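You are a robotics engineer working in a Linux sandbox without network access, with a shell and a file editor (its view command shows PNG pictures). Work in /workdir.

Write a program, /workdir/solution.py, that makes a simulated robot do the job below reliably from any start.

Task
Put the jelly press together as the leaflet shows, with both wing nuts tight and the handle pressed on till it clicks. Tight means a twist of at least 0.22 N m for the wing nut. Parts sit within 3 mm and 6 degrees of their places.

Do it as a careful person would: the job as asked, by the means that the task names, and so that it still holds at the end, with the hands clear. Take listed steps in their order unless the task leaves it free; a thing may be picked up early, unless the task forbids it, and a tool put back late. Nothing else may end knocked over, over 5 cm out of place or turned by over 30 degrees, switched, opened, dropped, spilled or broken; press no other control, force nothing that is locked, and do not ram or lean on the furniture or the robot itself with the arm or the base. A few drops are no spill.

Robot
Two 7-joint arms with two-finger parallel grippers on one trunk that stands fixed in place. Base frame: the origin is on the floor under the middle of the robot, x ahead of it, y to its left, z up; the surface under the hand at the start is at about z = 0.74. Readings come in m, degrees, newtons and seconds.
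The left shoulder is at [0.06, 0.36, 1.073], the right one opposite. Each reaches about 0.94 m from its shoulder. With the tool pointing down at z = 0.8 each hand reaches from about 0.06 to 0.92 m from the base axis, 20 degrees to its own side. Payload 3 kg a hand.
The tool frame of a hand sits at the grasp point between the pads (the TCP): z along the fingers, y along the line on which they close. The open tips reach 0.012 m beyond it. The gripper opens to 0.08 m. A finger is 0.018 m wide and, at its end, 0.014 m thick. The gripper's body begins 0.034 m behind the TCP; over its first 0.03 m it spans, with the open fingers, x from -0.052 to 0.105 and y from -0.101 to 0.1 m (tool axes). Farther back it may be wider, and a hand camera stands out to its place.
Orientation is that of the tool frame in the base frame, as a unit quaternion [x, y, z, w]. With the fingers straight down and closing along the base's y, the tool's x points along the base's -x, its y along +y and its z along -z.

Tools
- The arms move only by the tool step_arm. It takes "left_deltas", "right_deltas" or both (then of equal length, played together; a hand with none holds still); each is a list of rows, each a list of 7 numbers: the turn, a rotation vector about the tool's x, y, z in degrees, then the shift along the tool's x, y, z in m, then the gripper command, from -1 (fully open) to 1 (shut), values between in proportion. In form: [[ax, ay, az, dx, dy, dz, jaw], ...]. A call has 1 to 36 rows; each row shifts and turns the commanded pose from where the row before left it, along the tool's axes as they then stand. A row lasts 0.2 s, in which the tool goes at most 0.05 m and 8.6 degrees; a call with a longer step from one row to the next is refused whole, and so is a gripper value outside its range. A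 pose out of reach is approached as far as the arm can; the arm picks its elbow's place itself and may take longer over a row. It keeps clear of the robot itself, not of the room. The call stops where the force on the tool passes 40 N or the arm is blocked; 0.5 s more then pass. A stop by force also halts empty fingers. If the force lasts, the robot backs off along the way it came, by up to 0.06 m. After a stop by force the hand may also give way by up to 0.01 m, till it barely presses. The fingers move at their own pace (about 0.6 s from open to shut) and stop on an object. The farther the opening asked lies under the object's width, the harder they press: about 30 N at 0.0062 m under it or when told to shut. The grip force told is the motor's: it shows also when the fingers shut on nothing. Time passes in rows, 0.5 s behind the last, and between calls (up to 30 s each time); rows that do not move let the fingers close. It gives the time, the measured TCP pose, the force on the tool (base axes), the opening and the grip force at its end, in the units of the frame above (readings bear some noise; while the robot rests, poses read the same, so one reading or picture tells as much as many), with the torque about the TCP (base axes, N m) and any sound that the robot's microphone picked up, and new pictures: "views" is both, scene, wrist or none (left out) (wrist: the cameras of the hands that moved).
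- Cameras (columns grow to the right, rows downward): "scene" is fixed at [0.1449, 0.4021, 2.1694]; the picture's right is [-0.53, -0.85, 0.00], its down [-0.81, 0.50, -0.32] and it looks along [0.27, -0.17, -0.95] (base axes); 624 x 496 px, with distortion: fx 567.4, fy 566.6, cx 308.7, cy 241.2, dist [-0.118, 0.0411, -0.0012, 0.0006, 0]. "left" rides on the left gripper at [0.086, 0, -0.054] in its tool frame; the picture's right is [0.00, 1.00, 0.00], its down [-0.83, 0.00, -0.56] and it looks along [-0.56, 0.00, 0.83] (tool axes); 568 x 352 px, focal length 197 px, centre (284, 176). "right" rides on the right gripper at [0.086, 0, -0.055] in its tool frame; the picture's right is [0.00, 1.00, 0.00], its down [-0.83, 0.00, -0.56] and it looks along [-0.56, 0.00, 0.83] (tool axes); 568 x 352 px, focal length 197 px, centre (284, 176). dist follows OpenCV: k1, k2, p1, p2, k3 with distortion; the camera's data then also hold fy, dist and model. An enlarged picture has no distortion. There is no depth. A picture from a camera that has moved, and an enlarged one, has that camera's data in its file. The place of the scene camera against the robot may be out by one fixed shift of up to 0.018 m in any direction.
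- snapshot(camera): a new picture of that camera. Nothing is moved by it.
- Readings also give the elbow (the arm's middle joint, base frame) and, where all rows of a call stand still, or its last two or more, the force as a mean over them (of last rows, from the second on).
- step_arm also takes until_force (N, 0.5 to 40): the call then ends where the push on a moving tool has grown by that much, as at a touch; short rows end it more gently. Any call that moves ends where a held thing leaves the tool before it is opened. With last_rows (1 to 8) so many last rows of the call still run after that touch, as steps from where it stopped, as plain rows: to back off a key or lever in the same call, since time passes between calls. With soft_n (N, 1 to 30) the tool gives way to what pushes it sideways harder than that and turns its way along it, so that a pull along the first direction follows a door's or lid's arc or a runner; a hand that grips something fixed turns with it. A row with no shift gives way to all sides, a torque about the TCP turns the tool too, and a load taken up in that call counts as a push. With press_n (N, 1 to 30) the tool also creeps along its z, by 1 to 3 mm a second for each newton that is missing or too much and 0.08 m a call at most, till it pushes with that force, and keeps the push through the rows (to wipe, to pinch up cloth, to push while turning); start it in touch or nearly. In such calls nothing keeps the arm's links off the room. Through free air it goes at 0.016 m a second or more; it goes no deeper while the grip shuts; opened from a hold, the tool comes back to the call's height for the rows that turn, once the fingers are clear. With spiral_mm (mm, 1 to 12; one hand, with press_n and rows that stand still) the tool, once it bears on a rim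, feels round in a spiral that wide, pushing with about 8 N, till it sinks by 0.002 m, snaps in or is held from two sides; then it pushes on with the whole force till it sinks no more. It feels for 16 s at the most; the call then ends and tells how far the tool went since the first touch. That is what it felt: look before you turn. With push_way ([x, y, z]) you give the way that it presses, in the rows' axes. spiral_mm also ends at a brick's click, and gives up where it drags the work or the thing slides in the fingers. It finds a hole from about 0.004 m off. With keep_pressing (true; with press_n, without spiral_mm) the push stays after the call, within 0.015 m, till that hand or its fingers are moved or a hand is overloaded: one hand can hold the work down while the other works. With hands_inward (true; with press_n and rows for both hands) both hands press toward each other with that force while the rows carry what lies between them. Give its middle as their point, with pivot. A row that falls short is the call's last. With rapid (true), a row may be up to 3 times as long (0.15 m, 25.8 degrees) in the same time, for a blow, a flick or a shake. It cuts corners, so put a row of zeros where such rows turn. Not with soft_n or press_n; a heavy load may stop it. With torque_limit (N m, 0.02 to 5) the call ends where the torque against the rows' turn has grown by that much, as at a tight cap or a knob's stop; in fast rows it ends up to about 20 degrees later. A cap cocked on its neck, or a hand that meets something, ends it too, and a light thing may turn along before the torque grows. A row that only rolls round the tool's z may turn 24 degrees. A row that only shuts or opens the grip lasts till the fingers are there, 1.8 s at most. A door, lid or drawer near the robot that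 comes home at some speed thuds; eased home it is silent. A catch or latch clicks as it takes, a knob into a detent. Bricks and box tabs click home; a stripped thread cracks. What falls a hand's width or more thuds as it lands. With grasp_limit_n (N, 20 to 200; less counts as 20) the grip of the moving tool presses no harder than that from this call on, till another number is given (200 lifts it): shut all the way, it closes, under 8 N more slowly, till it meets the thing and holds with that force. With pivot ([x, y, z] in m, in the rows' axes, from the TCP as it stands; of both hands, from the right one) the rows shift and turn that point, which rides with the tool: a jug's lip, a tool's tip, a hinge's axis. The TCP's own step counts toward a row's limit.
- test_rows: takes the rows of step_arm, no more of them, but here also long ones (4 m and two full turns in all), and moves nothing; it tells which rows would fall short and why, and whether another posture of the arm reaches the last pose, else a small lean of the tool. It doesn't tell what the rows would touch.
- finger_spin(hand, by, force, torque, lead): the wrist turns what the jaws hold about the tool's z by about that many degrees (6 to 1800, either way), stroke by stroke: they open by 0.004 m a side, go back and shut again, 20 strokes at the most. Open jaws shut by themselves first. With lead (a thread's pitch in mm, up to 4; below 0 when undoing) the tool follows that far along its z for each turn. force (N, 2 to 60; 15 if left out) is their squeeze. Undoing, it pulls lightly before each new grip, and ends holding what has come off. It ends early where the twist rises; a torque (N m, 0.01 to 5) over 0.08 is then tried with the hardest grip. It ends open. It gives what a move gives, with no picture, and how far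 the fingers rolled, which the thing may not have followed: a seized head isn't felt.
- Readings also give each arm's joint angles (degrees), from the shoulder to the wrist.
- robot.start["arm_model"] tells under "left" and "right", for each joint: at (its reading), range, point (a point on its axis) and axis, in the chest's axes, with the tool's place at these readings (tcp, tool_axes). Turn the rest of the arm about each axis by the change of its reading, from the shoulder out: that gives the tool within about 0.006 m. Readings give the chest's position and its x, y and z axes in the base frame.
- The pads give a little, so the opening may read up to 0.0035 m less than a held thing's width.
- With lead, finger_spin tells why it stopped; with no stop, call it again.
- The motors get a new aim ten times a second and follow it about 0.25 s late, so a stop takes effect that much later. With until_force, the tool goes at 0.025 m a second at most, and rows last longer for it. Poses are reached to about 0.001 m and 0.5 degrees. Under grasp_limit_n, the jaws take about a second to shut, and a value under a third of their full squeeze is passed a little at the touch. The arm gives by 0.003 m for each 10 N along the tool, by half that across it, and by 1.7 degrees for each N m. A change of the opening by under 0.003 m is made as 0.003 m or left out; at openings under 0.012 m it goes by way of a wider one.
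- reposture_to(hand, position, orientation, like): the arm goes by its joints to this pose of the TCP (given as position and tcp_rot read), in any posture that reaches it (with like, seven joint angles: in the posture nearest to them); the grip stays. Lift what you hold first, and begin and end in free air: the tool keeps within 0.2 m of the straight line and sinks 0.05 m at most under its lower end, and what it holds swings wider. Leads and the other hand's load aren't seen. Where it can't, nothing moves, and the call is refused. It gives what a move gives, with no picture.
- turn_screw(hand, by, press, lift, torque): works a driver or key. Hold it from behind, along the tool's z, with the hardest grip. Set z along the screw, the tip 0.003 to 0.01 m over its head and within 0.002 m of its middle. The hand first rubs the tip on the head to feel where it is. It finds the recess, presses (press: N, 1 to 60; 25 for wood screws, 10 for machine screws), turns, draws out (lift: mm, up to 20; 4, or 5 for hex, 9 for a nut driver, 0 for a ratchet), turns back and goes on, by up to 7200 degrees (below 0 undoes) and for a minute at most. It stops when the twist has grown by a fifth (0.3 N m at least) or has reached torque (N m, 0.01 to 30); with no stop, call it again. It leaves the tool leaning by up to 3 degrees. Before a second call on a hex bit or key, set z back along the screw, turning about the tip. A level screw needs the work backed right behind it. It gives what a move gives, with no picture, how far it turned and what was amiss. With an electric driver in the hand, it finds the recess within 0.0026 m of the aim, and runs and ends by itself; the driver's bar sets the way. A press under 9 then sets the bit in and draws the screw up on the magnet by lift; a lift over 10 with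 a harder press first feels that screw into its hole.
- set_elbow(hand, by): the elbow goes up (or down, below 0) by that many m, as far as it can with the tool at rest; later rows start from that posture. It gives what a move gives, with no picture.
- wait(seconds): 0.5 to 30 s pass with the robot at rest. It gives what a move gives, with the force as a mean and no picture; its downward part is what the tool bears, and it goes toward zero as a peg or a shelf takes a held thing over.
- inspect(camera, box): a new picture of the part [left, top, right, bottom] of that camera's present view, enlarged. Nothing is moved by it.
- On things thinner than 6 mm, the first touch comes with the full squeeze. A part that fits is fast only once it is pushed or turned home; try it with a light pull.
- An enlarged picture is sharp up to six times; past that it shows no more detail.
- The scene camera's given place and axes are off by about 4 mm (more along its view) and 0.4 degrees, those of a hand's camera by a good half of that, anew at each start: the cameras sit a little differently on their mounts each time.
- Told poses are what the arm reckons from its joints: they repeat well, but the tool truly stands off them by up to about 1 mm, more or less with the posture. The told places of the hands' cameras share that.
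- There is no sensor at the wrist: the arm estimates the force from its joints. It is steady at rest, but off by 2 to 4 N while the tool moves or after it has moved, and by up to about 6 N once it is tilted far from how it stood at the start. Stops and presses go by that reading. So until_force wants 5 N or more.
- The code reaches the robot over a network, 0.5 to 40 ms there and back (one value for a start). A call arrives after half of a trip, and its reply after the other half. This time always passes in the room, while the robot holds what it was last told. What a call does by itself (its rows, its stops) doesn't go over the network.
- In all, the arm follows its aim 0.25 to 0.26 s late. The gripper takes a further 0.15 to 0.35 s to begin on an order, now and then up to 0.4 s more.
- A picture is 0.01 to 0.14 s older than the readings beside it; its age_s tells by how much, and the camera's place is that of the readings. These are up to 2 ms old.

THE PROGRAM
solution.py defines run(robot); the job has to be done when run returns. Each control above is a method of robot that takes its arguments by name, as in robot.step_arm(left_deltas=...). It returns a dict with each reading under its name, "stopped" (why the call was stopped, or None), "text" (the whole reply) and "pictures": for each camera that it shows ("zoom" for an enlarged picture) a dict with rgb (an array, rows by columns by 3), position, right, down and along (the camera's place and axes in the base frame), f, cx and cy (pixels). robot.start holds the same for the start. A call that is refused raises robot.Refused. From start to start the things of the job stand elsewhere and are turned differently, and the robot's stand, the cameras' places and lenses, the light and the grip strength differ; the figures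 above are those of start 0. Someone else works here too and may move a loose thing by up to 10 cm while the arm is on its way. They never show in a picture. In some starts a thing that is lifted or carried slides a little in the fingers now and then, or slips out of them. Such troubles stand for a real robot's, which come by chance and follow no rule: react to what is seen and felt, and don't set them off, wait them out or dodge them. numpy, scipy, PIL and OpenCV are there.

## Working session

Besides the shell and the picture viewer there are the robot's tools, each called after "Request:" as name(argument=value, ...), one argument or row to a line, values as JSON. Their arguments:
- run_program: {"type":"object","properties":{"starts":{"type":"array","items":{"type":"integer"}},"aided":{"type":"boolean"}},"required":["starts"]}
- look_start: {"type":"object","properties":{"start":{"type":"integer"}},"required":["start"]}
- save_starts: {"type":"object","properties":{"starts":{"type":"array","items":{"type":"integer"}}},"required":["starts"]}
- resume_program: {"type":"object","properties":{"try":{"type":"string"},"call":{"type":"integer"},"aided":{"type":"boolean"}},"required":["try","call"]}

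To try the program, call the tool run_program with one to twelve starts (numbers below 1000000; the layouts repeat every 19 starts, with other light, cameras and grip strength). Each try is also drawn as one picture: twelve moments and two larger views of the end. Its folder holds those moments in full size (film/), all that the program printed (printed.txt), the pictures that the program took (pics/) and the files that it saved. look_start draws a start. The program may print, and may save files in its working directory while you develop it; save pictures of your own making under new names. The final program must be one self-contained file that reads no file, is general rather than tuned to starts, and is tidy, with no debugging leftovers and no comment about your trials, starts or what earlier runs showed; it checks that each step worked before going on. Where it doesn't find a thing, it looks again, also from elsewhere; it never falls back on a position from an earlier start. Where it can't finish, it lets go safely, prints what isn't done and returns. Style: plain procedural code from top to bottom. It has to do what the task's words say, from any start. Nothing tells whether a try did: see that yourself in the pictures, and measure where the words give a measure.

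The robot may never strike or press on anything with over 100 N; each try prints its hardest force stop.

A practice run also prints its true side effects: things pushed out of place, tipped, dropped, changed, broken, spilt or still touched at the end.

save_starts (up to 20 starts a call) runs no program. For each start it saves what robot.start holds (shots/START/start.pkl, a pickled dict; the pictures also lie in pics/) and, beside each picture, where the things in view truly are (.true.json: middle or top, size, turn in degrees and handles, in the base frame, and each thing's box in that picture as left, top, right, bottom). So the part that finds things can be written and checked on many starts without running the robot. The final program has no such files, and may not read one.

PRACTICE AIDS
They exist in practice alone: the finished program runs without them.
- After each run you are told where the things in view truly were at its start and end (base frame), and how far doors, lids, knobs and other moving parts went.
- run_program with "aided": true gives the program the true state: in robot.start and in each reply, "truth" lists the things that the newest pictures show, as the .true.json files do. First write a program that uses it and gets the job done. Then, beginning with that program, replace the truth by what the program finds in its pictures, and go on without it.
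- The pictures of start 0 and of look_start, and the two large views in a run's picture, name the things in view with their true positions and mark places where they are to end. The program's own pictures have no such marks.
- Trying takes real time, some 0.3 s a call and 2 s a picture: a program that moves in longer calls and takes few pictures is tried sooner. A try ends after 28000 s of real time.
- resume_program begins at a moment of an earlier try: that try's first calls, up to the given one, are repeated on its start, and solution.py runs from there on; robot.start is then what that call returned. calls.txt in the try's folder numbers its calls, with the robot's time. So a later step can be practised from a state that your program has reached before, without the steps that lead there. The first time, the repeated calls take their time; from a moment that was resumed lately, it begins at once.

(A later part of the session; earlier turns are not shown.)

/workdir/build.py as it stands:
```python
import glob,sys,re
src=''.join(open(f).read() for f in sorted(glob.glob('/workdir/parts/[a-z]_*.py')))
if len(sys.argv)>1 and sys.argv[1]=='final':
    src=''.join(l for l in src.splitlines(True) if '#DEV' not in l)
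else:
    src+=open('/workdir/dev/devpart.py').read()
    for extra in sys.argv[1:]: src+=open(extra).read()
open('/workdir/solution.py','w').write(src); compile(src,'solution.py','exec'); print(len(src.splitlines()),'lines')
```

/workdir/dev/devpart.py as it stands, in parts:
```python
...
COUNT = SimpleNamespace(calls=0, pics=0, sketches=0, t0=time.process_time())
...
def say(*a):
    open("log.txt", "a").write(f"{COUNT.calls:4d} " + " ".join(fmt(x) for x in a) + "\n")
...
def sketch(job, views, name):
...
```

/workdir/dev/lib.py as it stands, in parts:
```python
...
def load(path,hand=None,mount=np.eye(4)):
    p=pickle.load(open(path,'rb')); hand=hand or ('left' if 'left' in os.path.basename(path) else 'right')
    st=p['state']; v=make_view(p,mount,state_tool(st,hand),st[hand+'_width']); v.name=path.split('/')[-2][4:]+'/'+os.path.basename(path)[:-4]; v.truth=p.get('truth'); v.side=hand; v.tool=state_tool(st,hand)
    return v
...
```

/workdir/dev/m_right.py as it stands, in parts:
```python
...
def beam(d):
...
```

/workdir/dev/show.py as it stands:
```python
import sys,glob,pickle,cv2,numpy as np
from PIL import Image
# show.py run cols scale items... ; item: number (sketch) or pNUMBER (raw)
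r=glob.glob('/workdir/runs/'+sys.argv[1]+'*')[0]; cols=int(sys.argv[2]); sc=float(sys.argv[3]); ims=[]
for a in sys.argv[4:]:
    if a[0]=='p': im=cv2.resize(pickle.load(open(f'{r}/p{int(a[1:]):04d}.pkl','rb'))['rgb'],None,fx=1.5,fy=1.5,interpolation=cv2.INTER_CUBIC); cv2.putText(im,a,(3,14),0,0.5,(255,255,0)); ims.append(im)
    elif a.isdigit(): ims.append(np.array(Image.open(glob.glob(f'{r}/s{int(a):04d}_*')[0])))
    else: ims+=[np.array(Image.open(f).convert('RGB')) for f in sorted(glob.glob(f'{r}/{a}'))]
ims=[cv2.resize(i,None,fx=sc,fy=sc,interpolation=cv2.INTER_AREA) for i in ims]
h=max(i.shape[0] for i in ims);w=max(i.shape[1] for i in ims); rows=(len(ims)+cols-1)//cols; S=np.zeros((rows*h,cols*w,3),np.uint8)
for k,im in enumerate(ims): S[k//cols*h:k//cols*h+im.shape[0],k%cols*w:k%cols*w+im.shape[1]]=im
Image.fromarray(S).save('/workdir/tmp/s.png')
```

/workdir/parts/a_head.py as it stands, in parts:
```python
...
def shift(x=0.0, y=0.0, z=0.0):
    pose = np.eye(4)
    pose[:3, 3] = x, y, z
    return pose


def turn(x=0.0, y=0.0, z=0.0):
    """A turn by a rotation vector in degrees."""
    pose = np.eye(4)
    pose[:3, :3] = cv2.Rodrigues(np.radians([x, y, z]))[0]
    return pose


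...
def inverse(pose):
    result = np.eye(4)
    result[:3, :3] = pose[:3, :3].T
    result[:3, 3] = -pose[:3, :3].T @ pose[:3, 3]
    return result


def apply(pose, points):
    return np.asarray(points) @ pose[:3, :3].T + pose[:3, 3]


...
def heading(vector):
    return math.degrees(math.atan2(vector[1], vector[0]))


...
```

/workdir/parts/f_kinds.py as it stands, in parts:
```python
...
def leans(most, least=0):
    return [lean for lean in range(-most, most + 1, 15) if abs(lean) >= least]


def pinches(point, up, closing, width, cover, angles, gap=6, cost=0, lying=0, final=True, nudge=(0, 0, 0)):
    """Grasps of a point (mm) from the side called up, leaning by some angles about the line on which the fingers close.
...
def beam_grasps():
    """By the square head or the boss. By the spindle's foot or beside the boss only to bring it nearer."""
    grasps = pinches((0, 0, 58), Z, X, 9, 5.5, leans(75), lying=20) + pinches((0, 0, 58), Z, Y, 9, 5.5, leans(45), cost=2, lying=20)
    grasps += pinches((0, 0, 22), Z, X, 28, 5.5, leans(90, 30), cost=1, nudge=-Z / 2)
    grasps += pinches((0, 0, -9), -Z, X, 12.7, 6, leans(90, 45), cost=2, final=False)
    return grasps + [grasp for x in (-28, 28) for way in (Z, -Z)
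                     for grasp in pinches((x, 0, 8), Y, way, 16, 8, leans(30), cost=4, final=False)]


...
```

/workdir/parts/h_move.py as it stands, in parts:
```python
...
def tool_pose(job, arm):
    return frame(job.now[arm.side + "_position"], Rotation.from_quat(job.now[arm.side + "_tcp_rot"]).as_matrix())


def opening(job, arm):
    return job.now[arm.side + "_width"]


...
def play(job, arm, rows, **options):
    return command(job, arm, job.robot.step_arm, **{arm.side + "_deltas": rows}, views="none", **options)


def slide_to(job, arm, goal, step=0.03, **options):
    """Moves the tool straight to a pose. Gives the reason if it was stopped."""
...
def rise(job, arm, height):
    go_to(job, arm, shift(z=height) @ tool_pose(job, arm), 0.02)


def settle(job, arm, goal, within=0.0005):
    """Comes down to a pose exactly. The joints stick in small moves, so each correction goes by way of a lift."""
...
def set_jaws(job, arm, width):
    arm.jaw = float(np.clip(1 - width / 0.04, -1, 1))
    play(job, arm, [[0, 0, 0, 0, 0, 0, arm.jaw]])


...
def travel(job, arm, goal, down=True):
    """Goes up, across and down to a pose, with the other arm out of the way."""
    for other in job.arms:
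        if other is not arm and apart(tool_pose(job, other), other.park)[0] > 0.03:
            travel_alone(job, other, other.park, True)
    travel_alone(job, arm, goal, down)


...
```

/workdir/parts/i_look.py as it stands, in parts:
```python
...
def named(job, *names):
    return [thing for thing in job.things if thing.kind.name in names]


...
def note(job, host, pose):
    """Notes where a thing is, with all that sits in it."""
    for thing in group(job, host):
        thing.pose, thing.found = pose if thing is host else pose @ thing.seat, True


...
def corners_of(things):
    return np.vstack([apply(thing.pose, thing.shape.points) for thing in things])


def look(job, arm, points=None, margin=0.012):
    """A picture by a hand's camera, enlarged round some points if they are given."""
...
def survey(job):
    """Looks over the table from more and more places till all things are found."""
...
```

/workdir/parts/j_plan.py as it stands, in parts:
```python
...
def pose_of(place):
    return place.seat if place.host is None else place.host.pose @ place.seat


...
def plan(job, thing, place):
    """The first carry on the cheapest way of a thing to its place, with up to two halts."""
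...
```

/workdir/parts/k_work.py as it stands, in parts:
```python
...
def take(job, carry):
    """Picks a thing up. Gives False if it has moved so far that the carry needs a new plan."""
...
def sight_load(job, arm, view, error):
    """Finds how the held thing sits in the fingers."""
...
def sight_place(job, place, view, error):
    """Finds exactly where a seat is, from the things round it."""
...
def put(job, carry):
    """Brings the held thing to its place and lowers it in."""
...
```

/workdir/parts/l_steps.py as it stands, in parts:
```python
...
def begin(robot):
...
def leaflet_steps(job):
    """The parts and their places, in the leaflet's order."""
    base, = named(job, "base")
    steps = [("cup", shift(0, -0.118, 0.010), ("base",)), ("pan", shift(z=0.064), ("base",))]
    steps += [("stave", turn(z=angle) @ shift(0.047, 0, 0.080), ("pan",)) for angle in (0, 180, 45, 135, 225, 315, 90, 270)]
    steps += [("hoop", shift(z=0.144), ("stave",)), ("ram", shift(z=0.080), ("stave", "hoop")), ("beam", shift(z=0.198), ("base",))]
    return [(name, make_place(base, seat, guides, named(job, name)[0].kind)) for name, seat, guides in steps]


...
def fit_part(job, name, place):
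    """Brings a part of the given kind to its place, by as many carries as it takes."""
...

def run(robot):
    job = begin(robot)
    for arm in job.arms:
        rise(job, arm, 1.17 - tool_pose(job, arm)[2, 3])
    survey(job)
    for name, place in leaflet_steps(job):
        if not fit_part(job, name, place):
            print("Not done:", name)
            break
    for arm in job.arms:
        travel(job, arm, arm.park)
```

```bash
cd /workdir && python dev/show.py 017_start2 2 1 70 78 91 p78 && sed -n 64,75p runs/017_start2/trace.txt; grep -n "^ 31[0-9]" runs/017_start16/trace.txt; grep -A0 "^ 316" runs/017_start16/texts.txt
```

```text
  81 t136 left swing  [0.5373 0.4508 1.1145 h158 t179] w26.5 g30.1 F(0.4 0.6 -4.5) T[-0.2, -0.22, 0.15] q[-10, -13, -1, 126, 0, 66, -33] 
  82 t138 left swing  [0.3299 0.6198 1.1504 h-135 t179] w26.5 g29.7 F(0.9 0.9 -4.5) T[0.17, -0.14, 0.11] q[-43, -34, -1, 139, -1, 74, 2] 
  83 t140 right swing  [0.3901 -0.3599 1.1905 h180 t180] w79.9 g0.0 F(-0.5 0.5 1.2) T[0.25, -0.05, -0.01] q[0, -42, 0, 139, 0, 83, 0] 
  85 t143 right swing  [0.4201 -0.0207 1.1896 h-180 t180] w79.9 g0.0 F(0.4 0.5 0.0) T[0.07, 0.05, -0.07] q[42, -12, 2, 115, 0, 77, 43] 
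  87 t147 right swing  [0.4943 -0.3616 1.1749 h158 t180] w79.9 g0.1 F(-0.9 -1.6 -0.9) T[0.5, -0.18, -0.02] q[0, -23, 0, 127, 0, 76, 22] 
  88 t149 right swing  [0.3298 -0.6195 1.1499 h135 t180] w79.9 g0.0 F(0.5 1.3 -0.2) T[0.01, 0.17, -0.23] q[-43, -34, -1, 139, -1, 74, 2] 
  89 t151 left swing  [0.5418 0.4523 1.0971 h158 t180] w26.5 g29.9 F(-0.6 -0.2 -5.0) T[-0.18, -0.39, 0.1] q[-11, -11, 0, 127, 0, 64, -33] 
  90 t152 left swing  [0.6053 0.1350 0.9971 h91 t179] w26.5 g30.1 F(-0.9 2.0 -5.4) T[-0.65, -0.02, 0.05] q[21, 12, 2, 114, -1, 55, -66] 
  92 t154 left 2  [0.6046 0.1353 1.0370 h91 t179] w26.5 g29.9 F(-0.7 0.8 -5.1) T[-0.43, -0.1, -0.02] q[21, 9, 2, 112, -2, 60, -66] 
  93 t155 right 1  [0.3303 -0.6196 1.1500 h135 t180] w79.9 g0.1 F(0.4 2.5 -1.0) T[-0.13, 0.03, -0.13] q[-43, -33, -1, 139, -1, 74, 2] 
  94 t156 left swing  [0.5378 0.4515 1.1150 h158 t179] w26.5 g30.1 F(-0.7 0.3 -3.9) T[-0.13, -0.24, -0.09] q[-10, -12, -1, 126, -1, 66, -32] 
  95 t158 left swing  [0.3296 0.6201 1.1500 h-135 t180] w26.5 g30.2 F(-1.0 0.6 -4.6) T[0.22, -0.28, -0.01] q[-43, -34, -1, 139, -1, 74, 2] 
253: 310 t413 right swing  [0.6305 -0.4595 0.9068 h-118 t179] w21.3 g0.0 F(2.9 -2.1 -0.6) T[0.05, 0.12, 0.02] q[-10, 18, 0, 120, 2, 42, -74] 
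254: 312 t415 right 5  [0.6304 -0.4633 0.8605 h-117 t180] w21.3 g0.1 F(-0.1 0.6 0.0) T[-0.12, 0.01, -0.01] q[-10, 23, 0, 121, 1, 36, -74] 
255: 313 t416 right 1  [0.6321 -0.4631 0.8721 h-117 t180] w21.3 g0.1 F(1.0 -0.2 -0.7) T[-0.12, -0.02, 0.14] q[-10, 22, 0, 120, 1, 38, -74] 
256: 314 t417 right 2  [0.6312 -0.4624 0.8612 h-117 t180] w21.3 g0.1 F(0.9 -1.5 -0.5) T[0.13, -0.02, 0.16] q[-10, 23, 0, 121, 1, 36, -74] 
257: 315 t419 right 7 {'until_force': 8} [0.6316 -0.4633 0.8329 h-117 t180] w21.3 g0.1 F(-0.4 0.4 0.0) T[-0.02, -0.29, 0.04] q[-10, 27, 0, 120, 1, 33, -74] 
258: 316 t420 right 1  [0.6316 -0.4633 0.8329 h-118 t180] w13.3 g33.2 F(-0.6 0.2 0.7) T[0.04, -0.22, 0.13] q[-10, 27, 0, 120, 1, 33, -73] 
259: 317 t421 right 1  [0.6316 -0.4633 0.8329 h-118 t180] w21.3 g0.1 F(-0.2 -0.1 0.5) T[0.06, -0.24, 0.13] q[-10, 27, 0, 120, 1, 33, -73] 
260: 318 t422 right 3  [0.6315 -0.4630 0.8731 h-118 t180] w21.3 g0.1 F(-0.1 -1.4 -1.9) T[0.07, -0.18, 0.03] q[-10, 22, 0, 121, 1, 38, -73] 
261: 319 t424 left 1  [0.3299 0.6202 1.1500 h-135 t180] w80.1 g0.0 F(0.6 1.2 0.2) T[0.0, 0.26, 0.04] q[-43, -34, -1, 139, 0, 74, 1] 
 316 clock: 419.9
```

View /workdir/tmp/s.png

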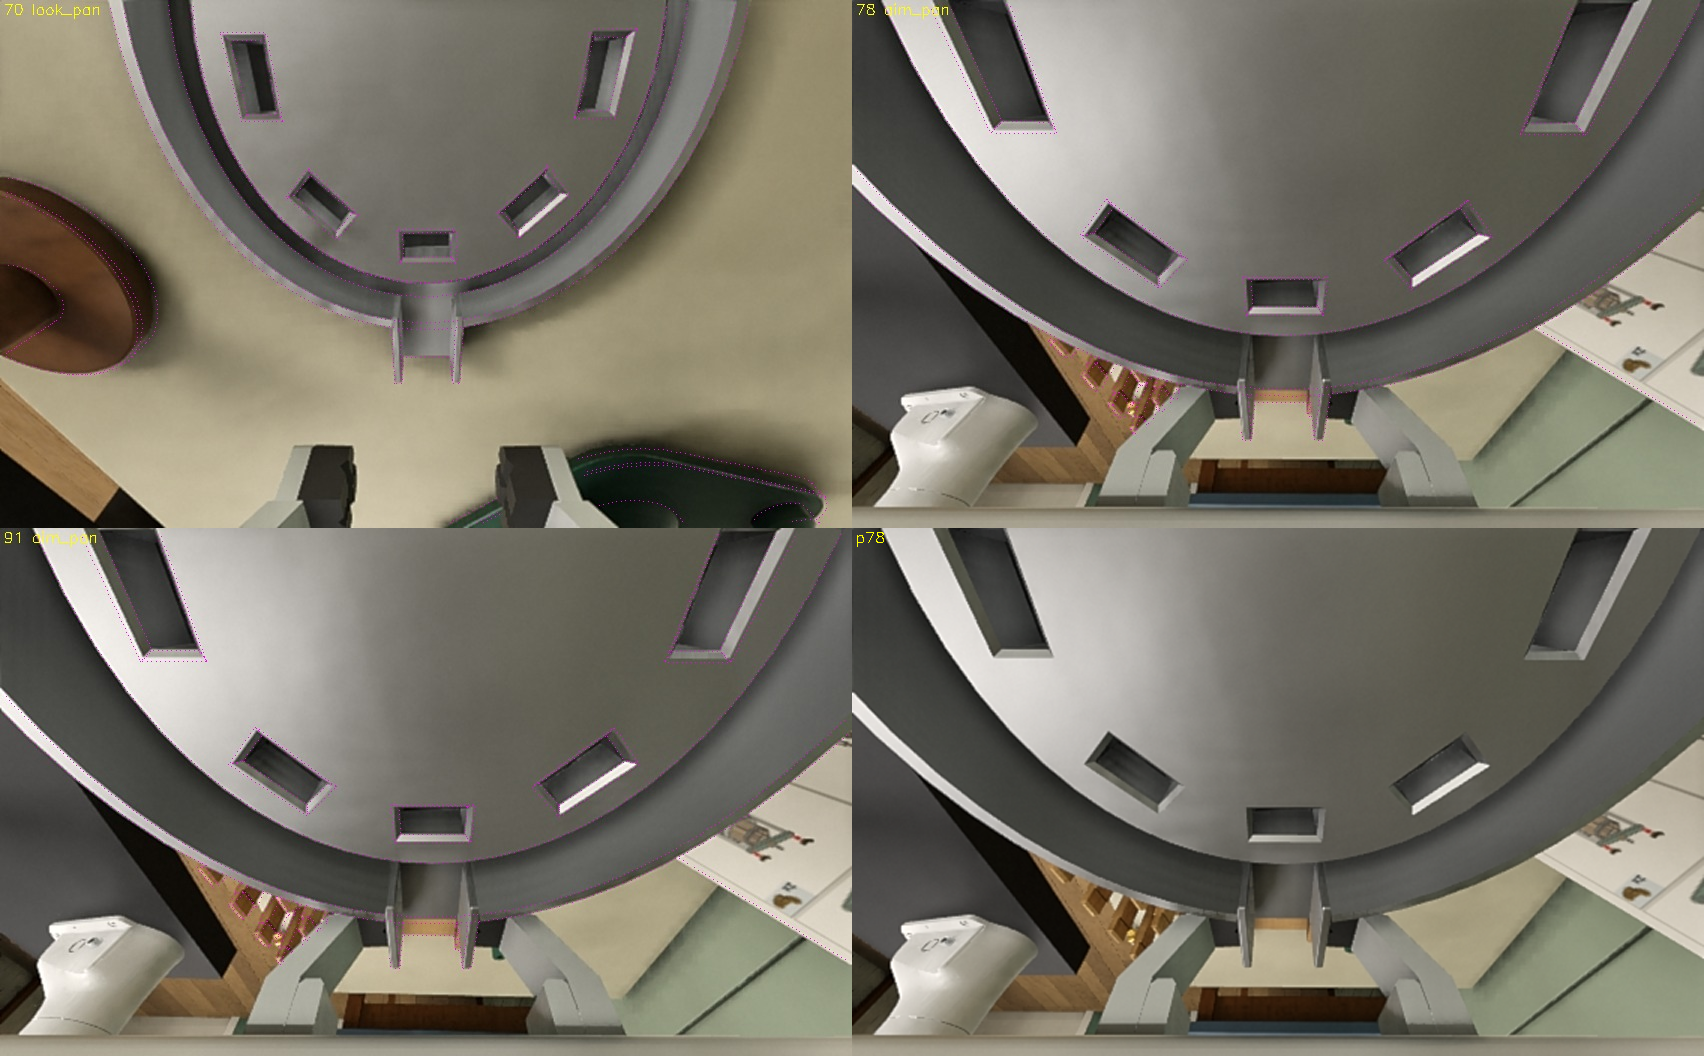

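```bash
cd /workdir && tail -8 runs/017_start16/calls.txt | cut -c1-200; tail -5 runs/017_start16/trace.txt; ls runs/017_start16/p03*; head -5 runs/017_start16/calls.txt | cut -c1-200; python - <<'E'
import pickle
s=pickle.load(open('/workdir/shots/16/start.pkl','rb'))
print(s.keys()); print(s['arm_model']['left']['range'])
p=pickle.load(open('/workdir/runs/017_start16/p0352.pkl','rb'))
for t in p['things']: print(t[0],None if t[1] is None else t[1][:3,3].round(3),t[2],t[3])
E
```

```text
349 470.6 s step_arm
350 471.8 s step_arm
351 473.1 s step_arm
352 473.2 s inspect
353 475.5 s reposture_to
354 477.3 s reposture_to
355 478.2 s reposture_to
356 479.0 s reposture_to
 351 t473 right 4  [0.5427 0.0485 1.0602 h-159 t180] w20.6 g0.1 F(2.2 -0.6 -2.2) T[0.0, 0.1, 0.08] q[38, 15, 2, 100, 0, 64, 20] 
 353 t476 right swing  [0.5661 -0.3770 1.1342 h168 t180] w20.6 g0.1 F(0.3 0.1 -0.6) T[-0.16, -0.12, 0.0] q[-1, -10, -1, 120, 0, 69, 10] 
 354 t477 right swing  [0.3300 -0.6198 1.1506 h135 t180] w20.6 g0.1 F(0.6 -0.5 0.2) T[0.11, -0.15, -0.07] q[-43, -34, -1, 139, 0, 74, 2] 
 355 t478 left swing  [0.3305 0.6196 1.1504 h-135 t180] w80.1 g0.2 F(-0.5 0.4 0.1) T[0.09, 0.1, 0.14] q[-42, -33, -1, 139, -1, 74, 2] 
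 356 t479 right swing  [0.3301 -0.6200 1.1503 h135 t180] w20.6 g0.0 F(1.0 -0.4 0.3) T[0.06, -0.06, 0.04] q[-43, -34, -1, 139, 0, 74, 2] 
runs/017_start16/p0301.pkl
runs/017_start16/p0306.pkl
runs/017_start16/p0311.pkl
runs/017_start16/p0323.pkl
runs/017_start16/p0325.pkl
runs/017_start16/p0330.pkl
runs/017_start16/p0332.pkl
runs/017_start16/p0336.pkl
runs/017_start16/p0344.pkl
runs/017_start16/p0347.pkl
runs/017_start16/p0352.pkl
1 1.8 s step_arm
2 3.9 s step_arm
3 4.6 s step_arm
4 6.0 s reposture_to
5 7.6 s reposture_to
dict_keys(['stopped', 'text', 'clock', 'left_position', 'left_tcp_rot', 'left_contact_force', 'left_torque', 'left_width', 'left_grip_force', 'left_joint angles', 'left_elbow', 'right_position', 'right_tcp_rot', 'right_contact_force', 'right_torque', 'right_width', 'right_grip_force', 'right_joint angles', 'right_elbow', 'chest position', 'chest axes', 'pictures', 'arm_model'])
[[-164.0, 164.0], [-99.0, 99.0], [-164.0, 164.0], [6.0, 174.0], [-164.0, 164.0], [-33.0, 179.0], [-209.0, 119.0]]
base [0.541 0.05  0.739] True None
leaflet [0.815 0.015 0.741] True None
rack [ 0.42  -0.28   0.739] True None
pan [0.542 0.049 0.803] True base
beam [0.542 0.049 0.937] True None
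rest [ 0.632 -0.461  0.74 ] True None
ram [0.542 0.049 0.819] True base
hoop [0.542 0.049 0.883] True base
cup [0.431 0.008 0.749] True base
handle [ 0.774 -0.289  0.74 ] True None
nut [ 0.712 -0.085  0.749] True None
nut [0.829 0.453 0.749] True None
stave [0.498 0.033 0.819] True base
stave [0.558 0.005 0.819] True base
stave [0.586 0.066 0.819] True base
stave [0.525 0.093 0.819] True base
stave [0.585 0.03  0.819] True base
stave [0.561 0.092 0.819] True base
stave [0.499 0.069 0.819] True base
stave [0.522 0.007 0.819] True base
```

```bash
cd /workdir && cat > dev/mkresume.py <<'E'
# mkresume.py RUN CALL [START]: embeds the job's state at a call in dev/resume.py
import sys,glob,pickle,base64,zlib,re,numpy as np,os
r=glob.glob('/workdir/runs/'+sys.argv[1]+'*')[0]; call=int(sys.argv[2]); start=int(re.findall(r'start(\d+)',r)[0])
if os.path.exists(f'{r}/c{call:04d}.pkl'): S=pickle.load(open(f'{r}/c{call:04d}.pkl','rb'))
else:
    st=pickle.load(open(f'/workdir/shots/{start}/start.pkl','rb'))
    for c in list(st['pictures']): st['pictures'][c]['rgb']=np.zeros_like(st['pictures'][c]['rgb'])
    P=[pickle.load(open(f,'rb')) for f in sorted(glob.glob(r+'/p0*.pkl')) if int(f[-8:-4])<=call]
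    names=[t[0] for t in P[-1]['things']]
    S=dict(start=st,outline=pickle.load(open(f'/workdir/tmp/lay{start%19}.pkl','rb'))[0],
           things=[dict(pose=t[1],found=t[2],host=names.index(t[3]) if t[3] else None,seat=t[4]) for t in P[-1]['things']],
           arms=[dict(mount=p['mount'],white=p['white'],calibrated=True) for p in ([q for q in P if q['side']==s][-1] for s in('left','right'))])
S['call']=call
open('/workdir/dev/resume.py','w').write('\nSTATE='+repr(base64.b64encode(zlib.compress(pickle.dumps(S))).decode())+'''
def resume(robot):
    import base64,zlib
    S=pickle.loads(zlib.decompress(base64.b64decode(STATE))); COUNT.calls=S['call']; COUNT.start=S['start']
    job=begin(SimpleNamespace(start=S['start'])); job.robot=robot; job.outline=S['outline']
    job.now.update(S.get('now',{})); job.now.update(robot.start)
    if 'now' not in S: job.now.update(robot.wait(seconds=0.5)); COUNT.calls+=1
    for t,d in zip(job.things,S['things']): t.__dict__.update(d); t.host=None if d['host'] is None else job.things[d['host']]
    for a,d in zip(job.arms,S['arms']):
        a.jaw=1-opening(job,a)/0.04; a.__dict__.update(d)
        if a.load is not None: a.load=job.things[a.load]; a.grasp=a.load.kind.grasps[a.grasp]
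    return job
def weigh(job,arm,label):
    r=job.robot.wait(seconds=1); COUNT.calls+=1; job.now.update(r); say(label,r[arm.side+'_mean force'],np.array(r[arm.side+'_torque'])*100,'w',opening(job,arm)*1000,'g',r[arm.side+'_grip_force'])
def run(robot):
    assemble(resume(robot))
''')
E
cat >> dev/devpart.py <<'E'
def checkpoint(job):
    if not hasattr(COUNT, "start"):
        COUNT.start = {k: v for k, v in job.robot.start.items() if k != "truth"}
        COUNT.start["pictures"] = {c: dict(p, rgb=np.zeros_like(p["rgb"])) for c, p in COUNT.start["pictures"].items()}
    index = lambda items, x: next((k for k, y in enumerate(items) if y is x), None)
    S = dict(start=COUNT.start, outline=job.outline, now={k: v for k, v in job.now.items() if k not in ("arm_model", "pictures", "truth")},
             things=[dict({k: v for k, v in t.__dict__.items() if k not in ("kind", "shape")}, host=index(job.things, t.host)) for t in job.things],
             arms=[dict(mount=a.mount, white=a.white, calibrated=a.calibrated, jaw=a.jaw, grip=a.grip, span=a.span, load=index(job.things, a.load),
                        grasp=index(a.load.kind.grasps, a.grasp) if a.load else None) for a in job.arms])
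    pickle.dump(S, open(f"c{COUNT.calls:04d}.pkl", "wb"))
E
python - <<'E'
import re
p='/workdir/parts/l_steps.py'; s=open(p).read()
s=s.replace('''("beam", shift(z=0.198), ("base",))]
''','''("beam", shift(z=0.198), ("base",))]
    steps += [("nut", shift(x, 0, 0.214), ("base", "beam")) for x in (-0.095, 0.095)] + [("handle", shift(z=0.249), ("beam",))]
''')
s=s.replace('''        try:
            held =''','''        try:
            checkpoint(job)  #DEV
            held =''')
s=s[:s.index('def run(robot)')]+'''def filled(job, place):
    return any(thing.host is place.host and np.allclose(thing.seat[:3, 3], place.seat[:3, 3]) for thing in job.things)


def assemble(job):
    for name, place in leaflet_steps(job):
        if not filled(job, place) and not fit_part(job, name, place):
            print("Not done:", name)
            break
    for arm in job.arms:
        travel(job, arm, arm.park)


def run(robot):
    job = begin(robot)
    for arm in job.arms:
        rise(job, arm, 1.17 - tool_pose(job, arm)[2, 3])
    survey(job)
    assemble(job)
'''
open(p,'w').write(s)
p='/workdir/parts/f_kinds.py'; s=open(p).read()
s=s.replace("Z, X, 9, 5.5, leans(75), lying=20) + pinches((0, 0, 58), Z, Y, 9, 5.5,","Z, X, 9, 4, leans(75), lying=20) + pinches((0, 0, 58), Z, Y, 9, 4,")
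open(p,'w').write(s)
E
cat > dev/x_nut.py <<'E'
def run(robot):
    job=resume(robot); base,=named(job,'base'); beam,=named(job,'beam'); beam.host,beam.seat=base,shift(z=0.198); note(job,base,base.pose)
    name,place=leaflet_steps(job)[13]
    for k in range(4):
        checkpoint(job)
        carry=min([plan(job,t,place) for t in named(job,'nut')],key=lambda c:c.cost); arm=carry.arm
        say("PLAN", name, carry.cost, carry.arm.side, carry.grasp.width * 1000, carry.grasp.cost, carry.place is place, carry.start)
        if not take(job,carry): continue
        if carry.place is place: break
        put(job,carry)
    thing=carry.thing
    goal=lambda h=0.0: shift(z=h) @ pose_of(place) @ carry.twin @ inverse(arm.grip)
    travel(job,arm,goal(place.rise))
    for e in (0.004,0.002):
        view = look(job, arm, np.vstack([corners_of([thing]), apply(pose_of(place), thing.shape.points)]))
        sight_load(job, arm, view, e), sight_place(job, place, view, e); sketch(job,[view],'aim')
        settle(job,arm,goal(0.015))
    checkpoint(job); say('hover',job.now[arm.side+'_joint angles'])
E
python dev/mkresume.py 017_start16 356 && python build.py dev/resume.py dev/x_nut.py
```

```text
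1407 lines
```

Request:
resume_program(
  try="017_start16",
  call=356,
  aided=true,
)

```text
start 16: the program ran to its end; ended at 550 s after 47 calls; force stops 0; side effects: press nut0 is still touched; picture: runs/018_start16/film.png
truly, at the start (base frame, m): press base middle [0.508, 0.035, 0.852], turned -69.0 degrees; juice cup middle [0.513, 0.35, 0.763], turned 99.0 degrees; juice pan middle [0.659, 0.289, 0.752], turned -90.0 degrees; oak stave middle [0.398, -0.185, 0.794], turned -5.0 degrees; oak stave middle [0.393, -0.247, 0.794], turned -5.0 degrees; oak stave middle [0.387, -0.309, 0.794], turned -5.0 degrees; oak stave middle [0.382, -0.371, 0.794], turned -5.0 degrees; oak stave middle [0.458, -0.191, 0.794], turned -5.0 degrees; oak stave middle [0.453, -0.253, 0.794], turned -5.0 degrees; oak stave middle [0.447, -0.314, 0.794], turned -5.0 degrees; oak stave middle [0.441, -0.376, 0.794], turned -5.0 degrees; basket hoop middle [0.596, -0.253, 0.748], turned -87.0 degrees; press ram middle [0.407, 0.265, 0.788], turned 175.0 degrees; cross beam middle [0.631, -0.464, 0.793], turned -27.0 degrees; wing nut middle [0.82, 0.452, 0.749], turned -99.0 degrees; wing nut middle [0.708, -0.097, 0.749], turned -19.0 degrees
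truly, at the end (base frame, m): press base middle [0.508, 0.035, 0.852], turned -69.0 degrees; juice cup middle [0.432, 0.007, 0.774], turned -29.0 degrees; juice pan middle [0.53, 0.043, 0.816], turned -69.0 degrees; oak stave middle [0.499, 0.066, 0.856], turned -24.0 degrees; oak stave middle [0.586, 0.064, 0.856], turned 21.0 degrees; oak stave middle [0.498, 0.03, 0.856], turned 20.0 degrees; oak stave middle [0.523, 0.004, 0.856], turned 66.0 degrees; oak stave middle [0.562, 0.09, 0.856], turned 65.0 degrees; oak stave middle [0.525, 0.091, 0.856], turned -69.0 degrees; oak stave middle [0.559, 0.004, 0.856], turned 111.0 degrees; basket hoop middle [0.542, 0.047, 0.892], turned -24.0 degrees; press ram middle [0.542, 0.047, 0.868], turned 164.0 degrees; cross beam middle [0.542, 0.048, 0.962], turned -69.0 degrees; wing nut middle [0.508, 0.137, 0.981], turned 111.0 degrees; wing nut middle [0.708, -0.097, 0.749], turned -19.0 degrees; press handle middle [0.775, -0.292, 0.754], turned 58.0 degrees
```

```bash
cd /workdir && cat runs/018_start16/log.txt; cat runs/018_start16/printed.txt; tail -12 runs/018_start16/trace.txt; tail -3 runs/018_start16/calls.txt; python dev/show.py 018 3 0.7 's*'
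```

```text
 357 PLAN nut 15.07 left 41.60 1.39 False [0.8142 0.4554 0.7567 h172 t155]
 362 look_at nut 1.74 (2.0 0.8 -3.3 -0.1 -0.5 0.0)
 362   again 1.74 (2.0 0.8 -3.2 -0.1 -0.5 0.0)
 365 gripped nut 41.60 40.90 (0.5 -0.5 0.3 0.0 0.0 -0.1)
 370   load 0.73 (-0.4 1.6 -0.5 0.9 -0.2 -0.4)
 375   above (0.2 0.5 -0.1 -0.2 0.3 -0.1)
 376   down (0.7 0.5 -0.1 0.1 0.2 0.0) (0.2 0.1 3.8)
 378 PLAN nut 1.13 right 41.60 0.00 True [0.6080 -0.1920 0.7620 h180 t180]
 386 look_at nut 1.71 (2.2 -1.0 -1.0 -0.1 -0.0 -1.4)
 386   again 1.72 (2.2 -0.9 -1.0 -0.1 -0.0 -1.4)
 389 gripped nut 41.60 40.90 (-0.3 -0.5 0.2 -0.1 -0.2 0.0)
 394   load 0.88 (-0.8 -0.7 0.4 -0.2 -0.6 0.6)
 394   place 0.94 (0.5 -0.3 -0.5 0.0 -0.0 -0.0)
 402   load 0.87 (0.0 0.1 0.0 0.1 0.1 0.2)
 402   place 0.94 (0.1 0.5 -0.2 0.1 -0.0 -0.1)
 403 hover (46.3 25.4 1.8 95.2 -0.5 59.6 27.1)
 390 t536 right 5  [0.6091 -0.1904 0.7804 h179 t180] w40.9 g33.1 F(3.2 -1.2 -1.3) T[-0.14, 0.14, 0.07] q[17, 33, 0, 121, 0, 26, 19] 
 391 t539 right 12  [0.6092 -0.1913 1.0031 h179 t180] w40.9 g32.2 F(0.4 -1.1 -0.8) T[0.14, -0.12, -0.03] q[17, 8, 1, 118, 0, 53, 18] 
 392 t541 right swing  [0.5098 0.1370 1.0620 h-159 t180] w40.9 g33.0 F(0.0 0.2 -1.1) T[-0.11, -0.19, 0.05] q[47, 22, 1, 90, 0, 68, 27] 
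 393 t543 right 3  [0.5085 0.1375 1.0004 h-159 t179] w40.9 g33.0 F(1.1 -0.3 -1.6) T[-0.11, -0.1, 0.0] q[47, 24, 1, 95, 0, 60, 28] 
 395 t544 right 2  [0.5087 0.1373 0.9900 h-158 t180] w40.9 g32.6 F(-0.3 -0.5 -0.9) T[-0.09, -0.07, 0.17] q[46, 26, 2, 95, 0, 59, 26] 
 396 t545 right 1  [0.5083 0.1367 1.0003 h-159 t179] w40.9 g33.4 F(1.0 0.7 -1.6) T[-0.19, -0.21, 0.1] q[46, 25, 2, 94, 0, 61, 27] 
 397 t546 right 2  [0.5075 0.1372 0.9896 h-159 t179] w40.9 g32.6 F(-1.5 -1.6 -1.1) T[0.1, -0.15, 0.07] q[46, 26, 2, 95, 0, 60, 27] 
 398 t546 right 1  [0.5086 0.1373 1.0010 h-158 t180] w40.9 g32.9 F(1.0 -0.5 -1.8) T[-0.04, 0.0, 0.04] q[46, 25, 2, 95, 0, 61, 26] 
 399 t548 right 2  [0.5076 0.1369 0.9898 h-159 t179] w40.9 g32.6 F(1.0 0.5 -1.2) T[-0.11, -0.16, 0.14] q[46, 26, 2, 95, 0, 60, 27] 
 400 t548 right 1  [0.5078 0.1366 1.0003 h-159 t180] w40.9 g32.4 F(1.4 -0.7 -2.0) T[-0.07, -0.08, -0.05] q[46, 25, 2, 95, 0, 61, 27] 
 401 t549 right 2  [0.5085 0.1373 0.9897 h-158 t180] w40.9 g33.0 F(1.7 -0.4 -1.9) T[-0.16, 0.05, 0.07] q[46, 26, 2, 95, 0, 60, 27] 
 403 t550 right 1  [0.5083 0.1373 0.9905 h-159 t180] w40.9 g33.0 F(1.5 -1.2 -1.8) T[-0.04, 0.15, 0.07] q[46, 25, 2, 95, 0, 60, 27] 
401 549.1 s step_arm
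402 549.2 s inspect
403 550.1 s step_armTraceback (most recent call last):
  File "/workdir/dev/show.py", line 8, in <module>
    else: ims+=[np.array(Image.open(f).convert('RGB')) for f in sorted(glob.glob(f'{r}/{a}'))]
                         ~~~~~~~~~~^^^
    raise UnidentifiedImageError(msg)
PIL.UnidentifiedImageError: cannot identify image file '/workdir/runs/018_start16/solution.py'
```

View /workdir/tmp/s.png

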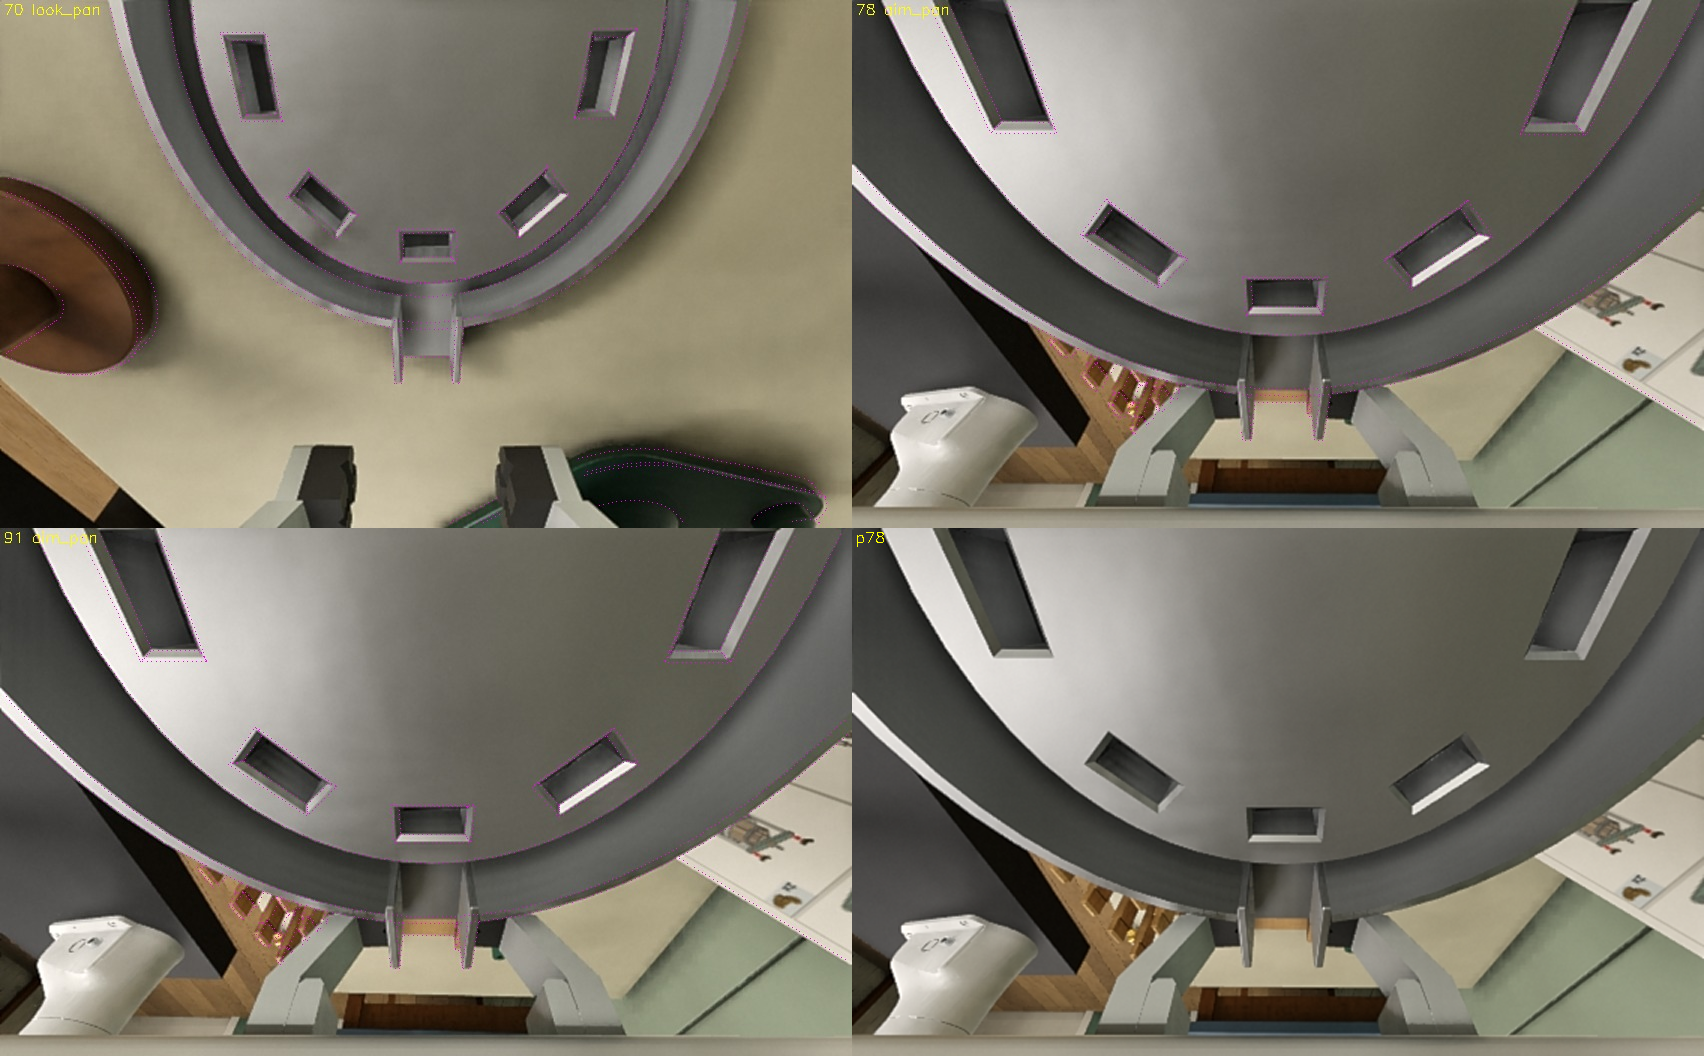

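```bash
cd /workdir && python dev/show.py 018 3 0.6 's0*' && cat > dev/x_nut2.py <<'E'
def run(robot):
    job=resume(robot); name,place=leaflet_steps(job)[13]; arm=next(a for a in job.arms if a.load); thing=arm.load
    say(arm.limits[6], arm.axes[6]@arm.tool[:3,2])
    way=np.sign(arm.axes[6]@arm.tool[:3,2])
    wrist=lambda: way*job.now[arm.side+'_joint angles'][6]
    lo,hi=np.sort(way*arm.limits[6])
    def roll(angle,step=24,lead=0,**o):
        n=math.ceil(abs(angle)/step); r=play(job,arm,[[0,0,angle/n,0,0,lead*angle/n/360,arm.jaw]]*n,**o); st(f'roll {angle:.0f}'); return r
    def st(l): say(l,'q7',wrist(),'h',apply(inverse(pose_of(place)),(tool_pose(job,arm)@arm.grip)[:3,3])*1000,'F',job.now[arm.side+'_contact_force'],'T',np.array(job.now[arm.side+'_torque'])*100,'w',opening(job,arm)*1000)
    def pic(l):
        v=look(job,arm,apply(pose_of(place),thing.shape.points)+[[0,0,0.005]],0.012); sketch(job,[v],l)
    roll(lo+10-wrist())
    for e in (0.002,):
        view = look(job, arm, np.vstack([corners_of([thing]), apply(pose_of(place), thing.shape.points)]))
        sight_load(job, arm, view, e), sight_place(job, place, view, e); sketch(job,[view],'aim')
    yaw=heading((inverse(pose_of(place))@thing.pose)[:,0])
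    goal=lambda h=0.0: shift(z=h) @ pose_of(place) @ turn(z=yaw) @ inverse(arm.grip)
    settle(job,arm,goal(0.015)); st('above'); weigh(job,arm,'free')
    slide_to(job,arm,goal(0.003),0.001,until_force=5); st('touch'); weigh(job,arm,'touch'); pic('touch'); checkpoint(job)
    for k in range(3): roll(90,12,press_n=5,torque_limit=0.2)
    pic('turned')
    for k in range(4):
        set_jaws(job,arm,0.0416+0.009); st('open')
        if k==0: pic('open')
        roll(-180); set_jaws(job,arm,0); st('shut')
        roll(180,12,press_n=4,torque_limit=0.2) if k<2 else roll(180,12,lead=0.00125,torque_limit=0.2)
    pic('end'); checkpoint(job)
E
python dev/mkresume.py 018_start16 403 && python build.py dev/resume.py dev/x_nut2.py
```

```text
1416 lines
```

View /workdir/tmp/s.png

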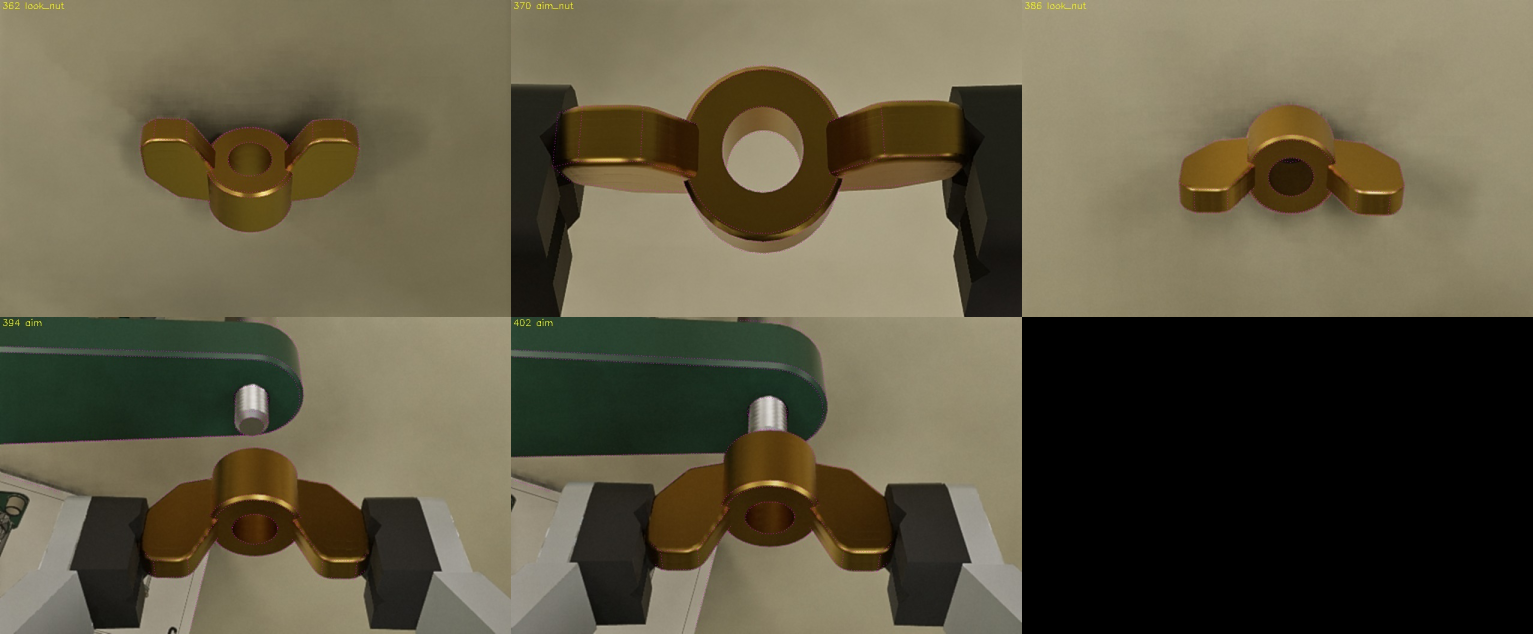

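Request:
resume_program(
  try="018_start16",
  call=403,
  aided=true,
)

```text
start 16: the program crashed; ended at 552 s after 1 calls; force stops 0; side effects: none; picture: runs/019_start16/film.png
truly, at the start (base frame, m): press base middle [0.508, 0.035, 0.852], turned -69.0 degrees; juice cup middle [0.513, 0.35, 0.763], turned 99.0 degrees; juice pan middle [0.659, 0.289, 0.752], turned -90.0 degrees; oak stave middle [0.398, -0.185, 0.794], turned -5.0 degrees; oak stave middle [0.393, -0.247, 0.794], turned -5.0 degrees; oak stave middle [0.387, -0.309, 0.794], turned -5.0 degrees; oak stave middle [0.382, -0.371, 0.794], turned -5.0 degrees; oak stave middle [0.458, -0.191, 0.794], turned -5.0 degrees; oak stave middle [0.453, -0.253, 0.794], turned -5.0 degrees; oak stave middle [0.447, -0.314, 0.794], turned -5.0 degrees; oak stave middle [0.441, -0.376, 0.794], turned -5.0 degrees; basket hoop middle [0.596, -0.253, 0.748], turned -87.0 degrees; press ram middle [0.407, 0.265, 0.788], turned 175.0 degrees; cross beam middle [0.631, -0.464, 0.793], turned -27.0 degrees; wing nut middle [0.82, 0.452, 0.749], turned -99.0 degrees; wing nut middle [0.708, -0.097, 0.749], turned -19.0 degrees
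truly, at the end (base frame, m): press base middle [0.508, 0.035, 0.852], turned -69.0 degrees; juice cup middle [0.432, 0.007, 0.774], turned -29.0 degrees; juice pan middle [0.53, 0.043, 0.816], turned -69.0 degrees; oak stave middle [0.499, 0.066, 0.856], turned -24.0 degrees; oak stave middle [0.585, 0.028, 0.856], turned -24.0 degrees; oak stave middle [0.586, 0.064, 0.856], turned 21.0 degrees; oak stave middle [0.562, 0.09, 0.856], turned 65.0 degrees; oak stave middle [0.525, 0.091, 0.856], turned -69.0 degrees; oak stave middle [0.559, 0.004, 0.856], turned 111.0 degrees; basket hoop middle [0.542, 0.047, 0.892], turned -24.0 degrees; press ram middle [0.542, 0.047, 0.868], turned 164.0 degrees; cross beam middle [0.542, 0.048, 0.962], turned -69.0 degrees; wing nut middle [0.63, 0.502, 0.749], turned -73.0 degrees; wing nut middle [0.708, -0.097, 0.749], turned -19.0 degrees; press handle middle [0.775, -0.292, 0.754], turned 58.0 degrees; leaflet middle [0.907, 0.004, 0.873], turned -96.0 degrees
Traceback (most recent call last):
  File "solution.py", line 1401, in run
    roll(lo+10-wrist())
    ~~~~^^^^^^^^^^^^^^^
  File "solution.py", line 1397, in roll
    n=math.ceil(abs(angle)/step); r=play(job,arm,[[0,0,angle/n,0,0,lead*angle/n/360,arm.jaw]]*n,**o); st(f'roll {angle:.0f}'); return r
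                                    ~~~~^^^^^^^^^^^^^^^^^^^^^^^^^^^^^^^^^^^^^^^^^^^^^^^^^^^^^^^^^^^^
  File "solution.py", line 828, in play
    return command(job, arm, job.robot.step_arm, **{arm.side + "_deltas": rows}, views="none", **options)
  File "solution.py", line 823, in command
    raise Setback(f"the {name} slipped out of the fingers")
<run_path>.Setback: the nut slipped out of the fingers
```

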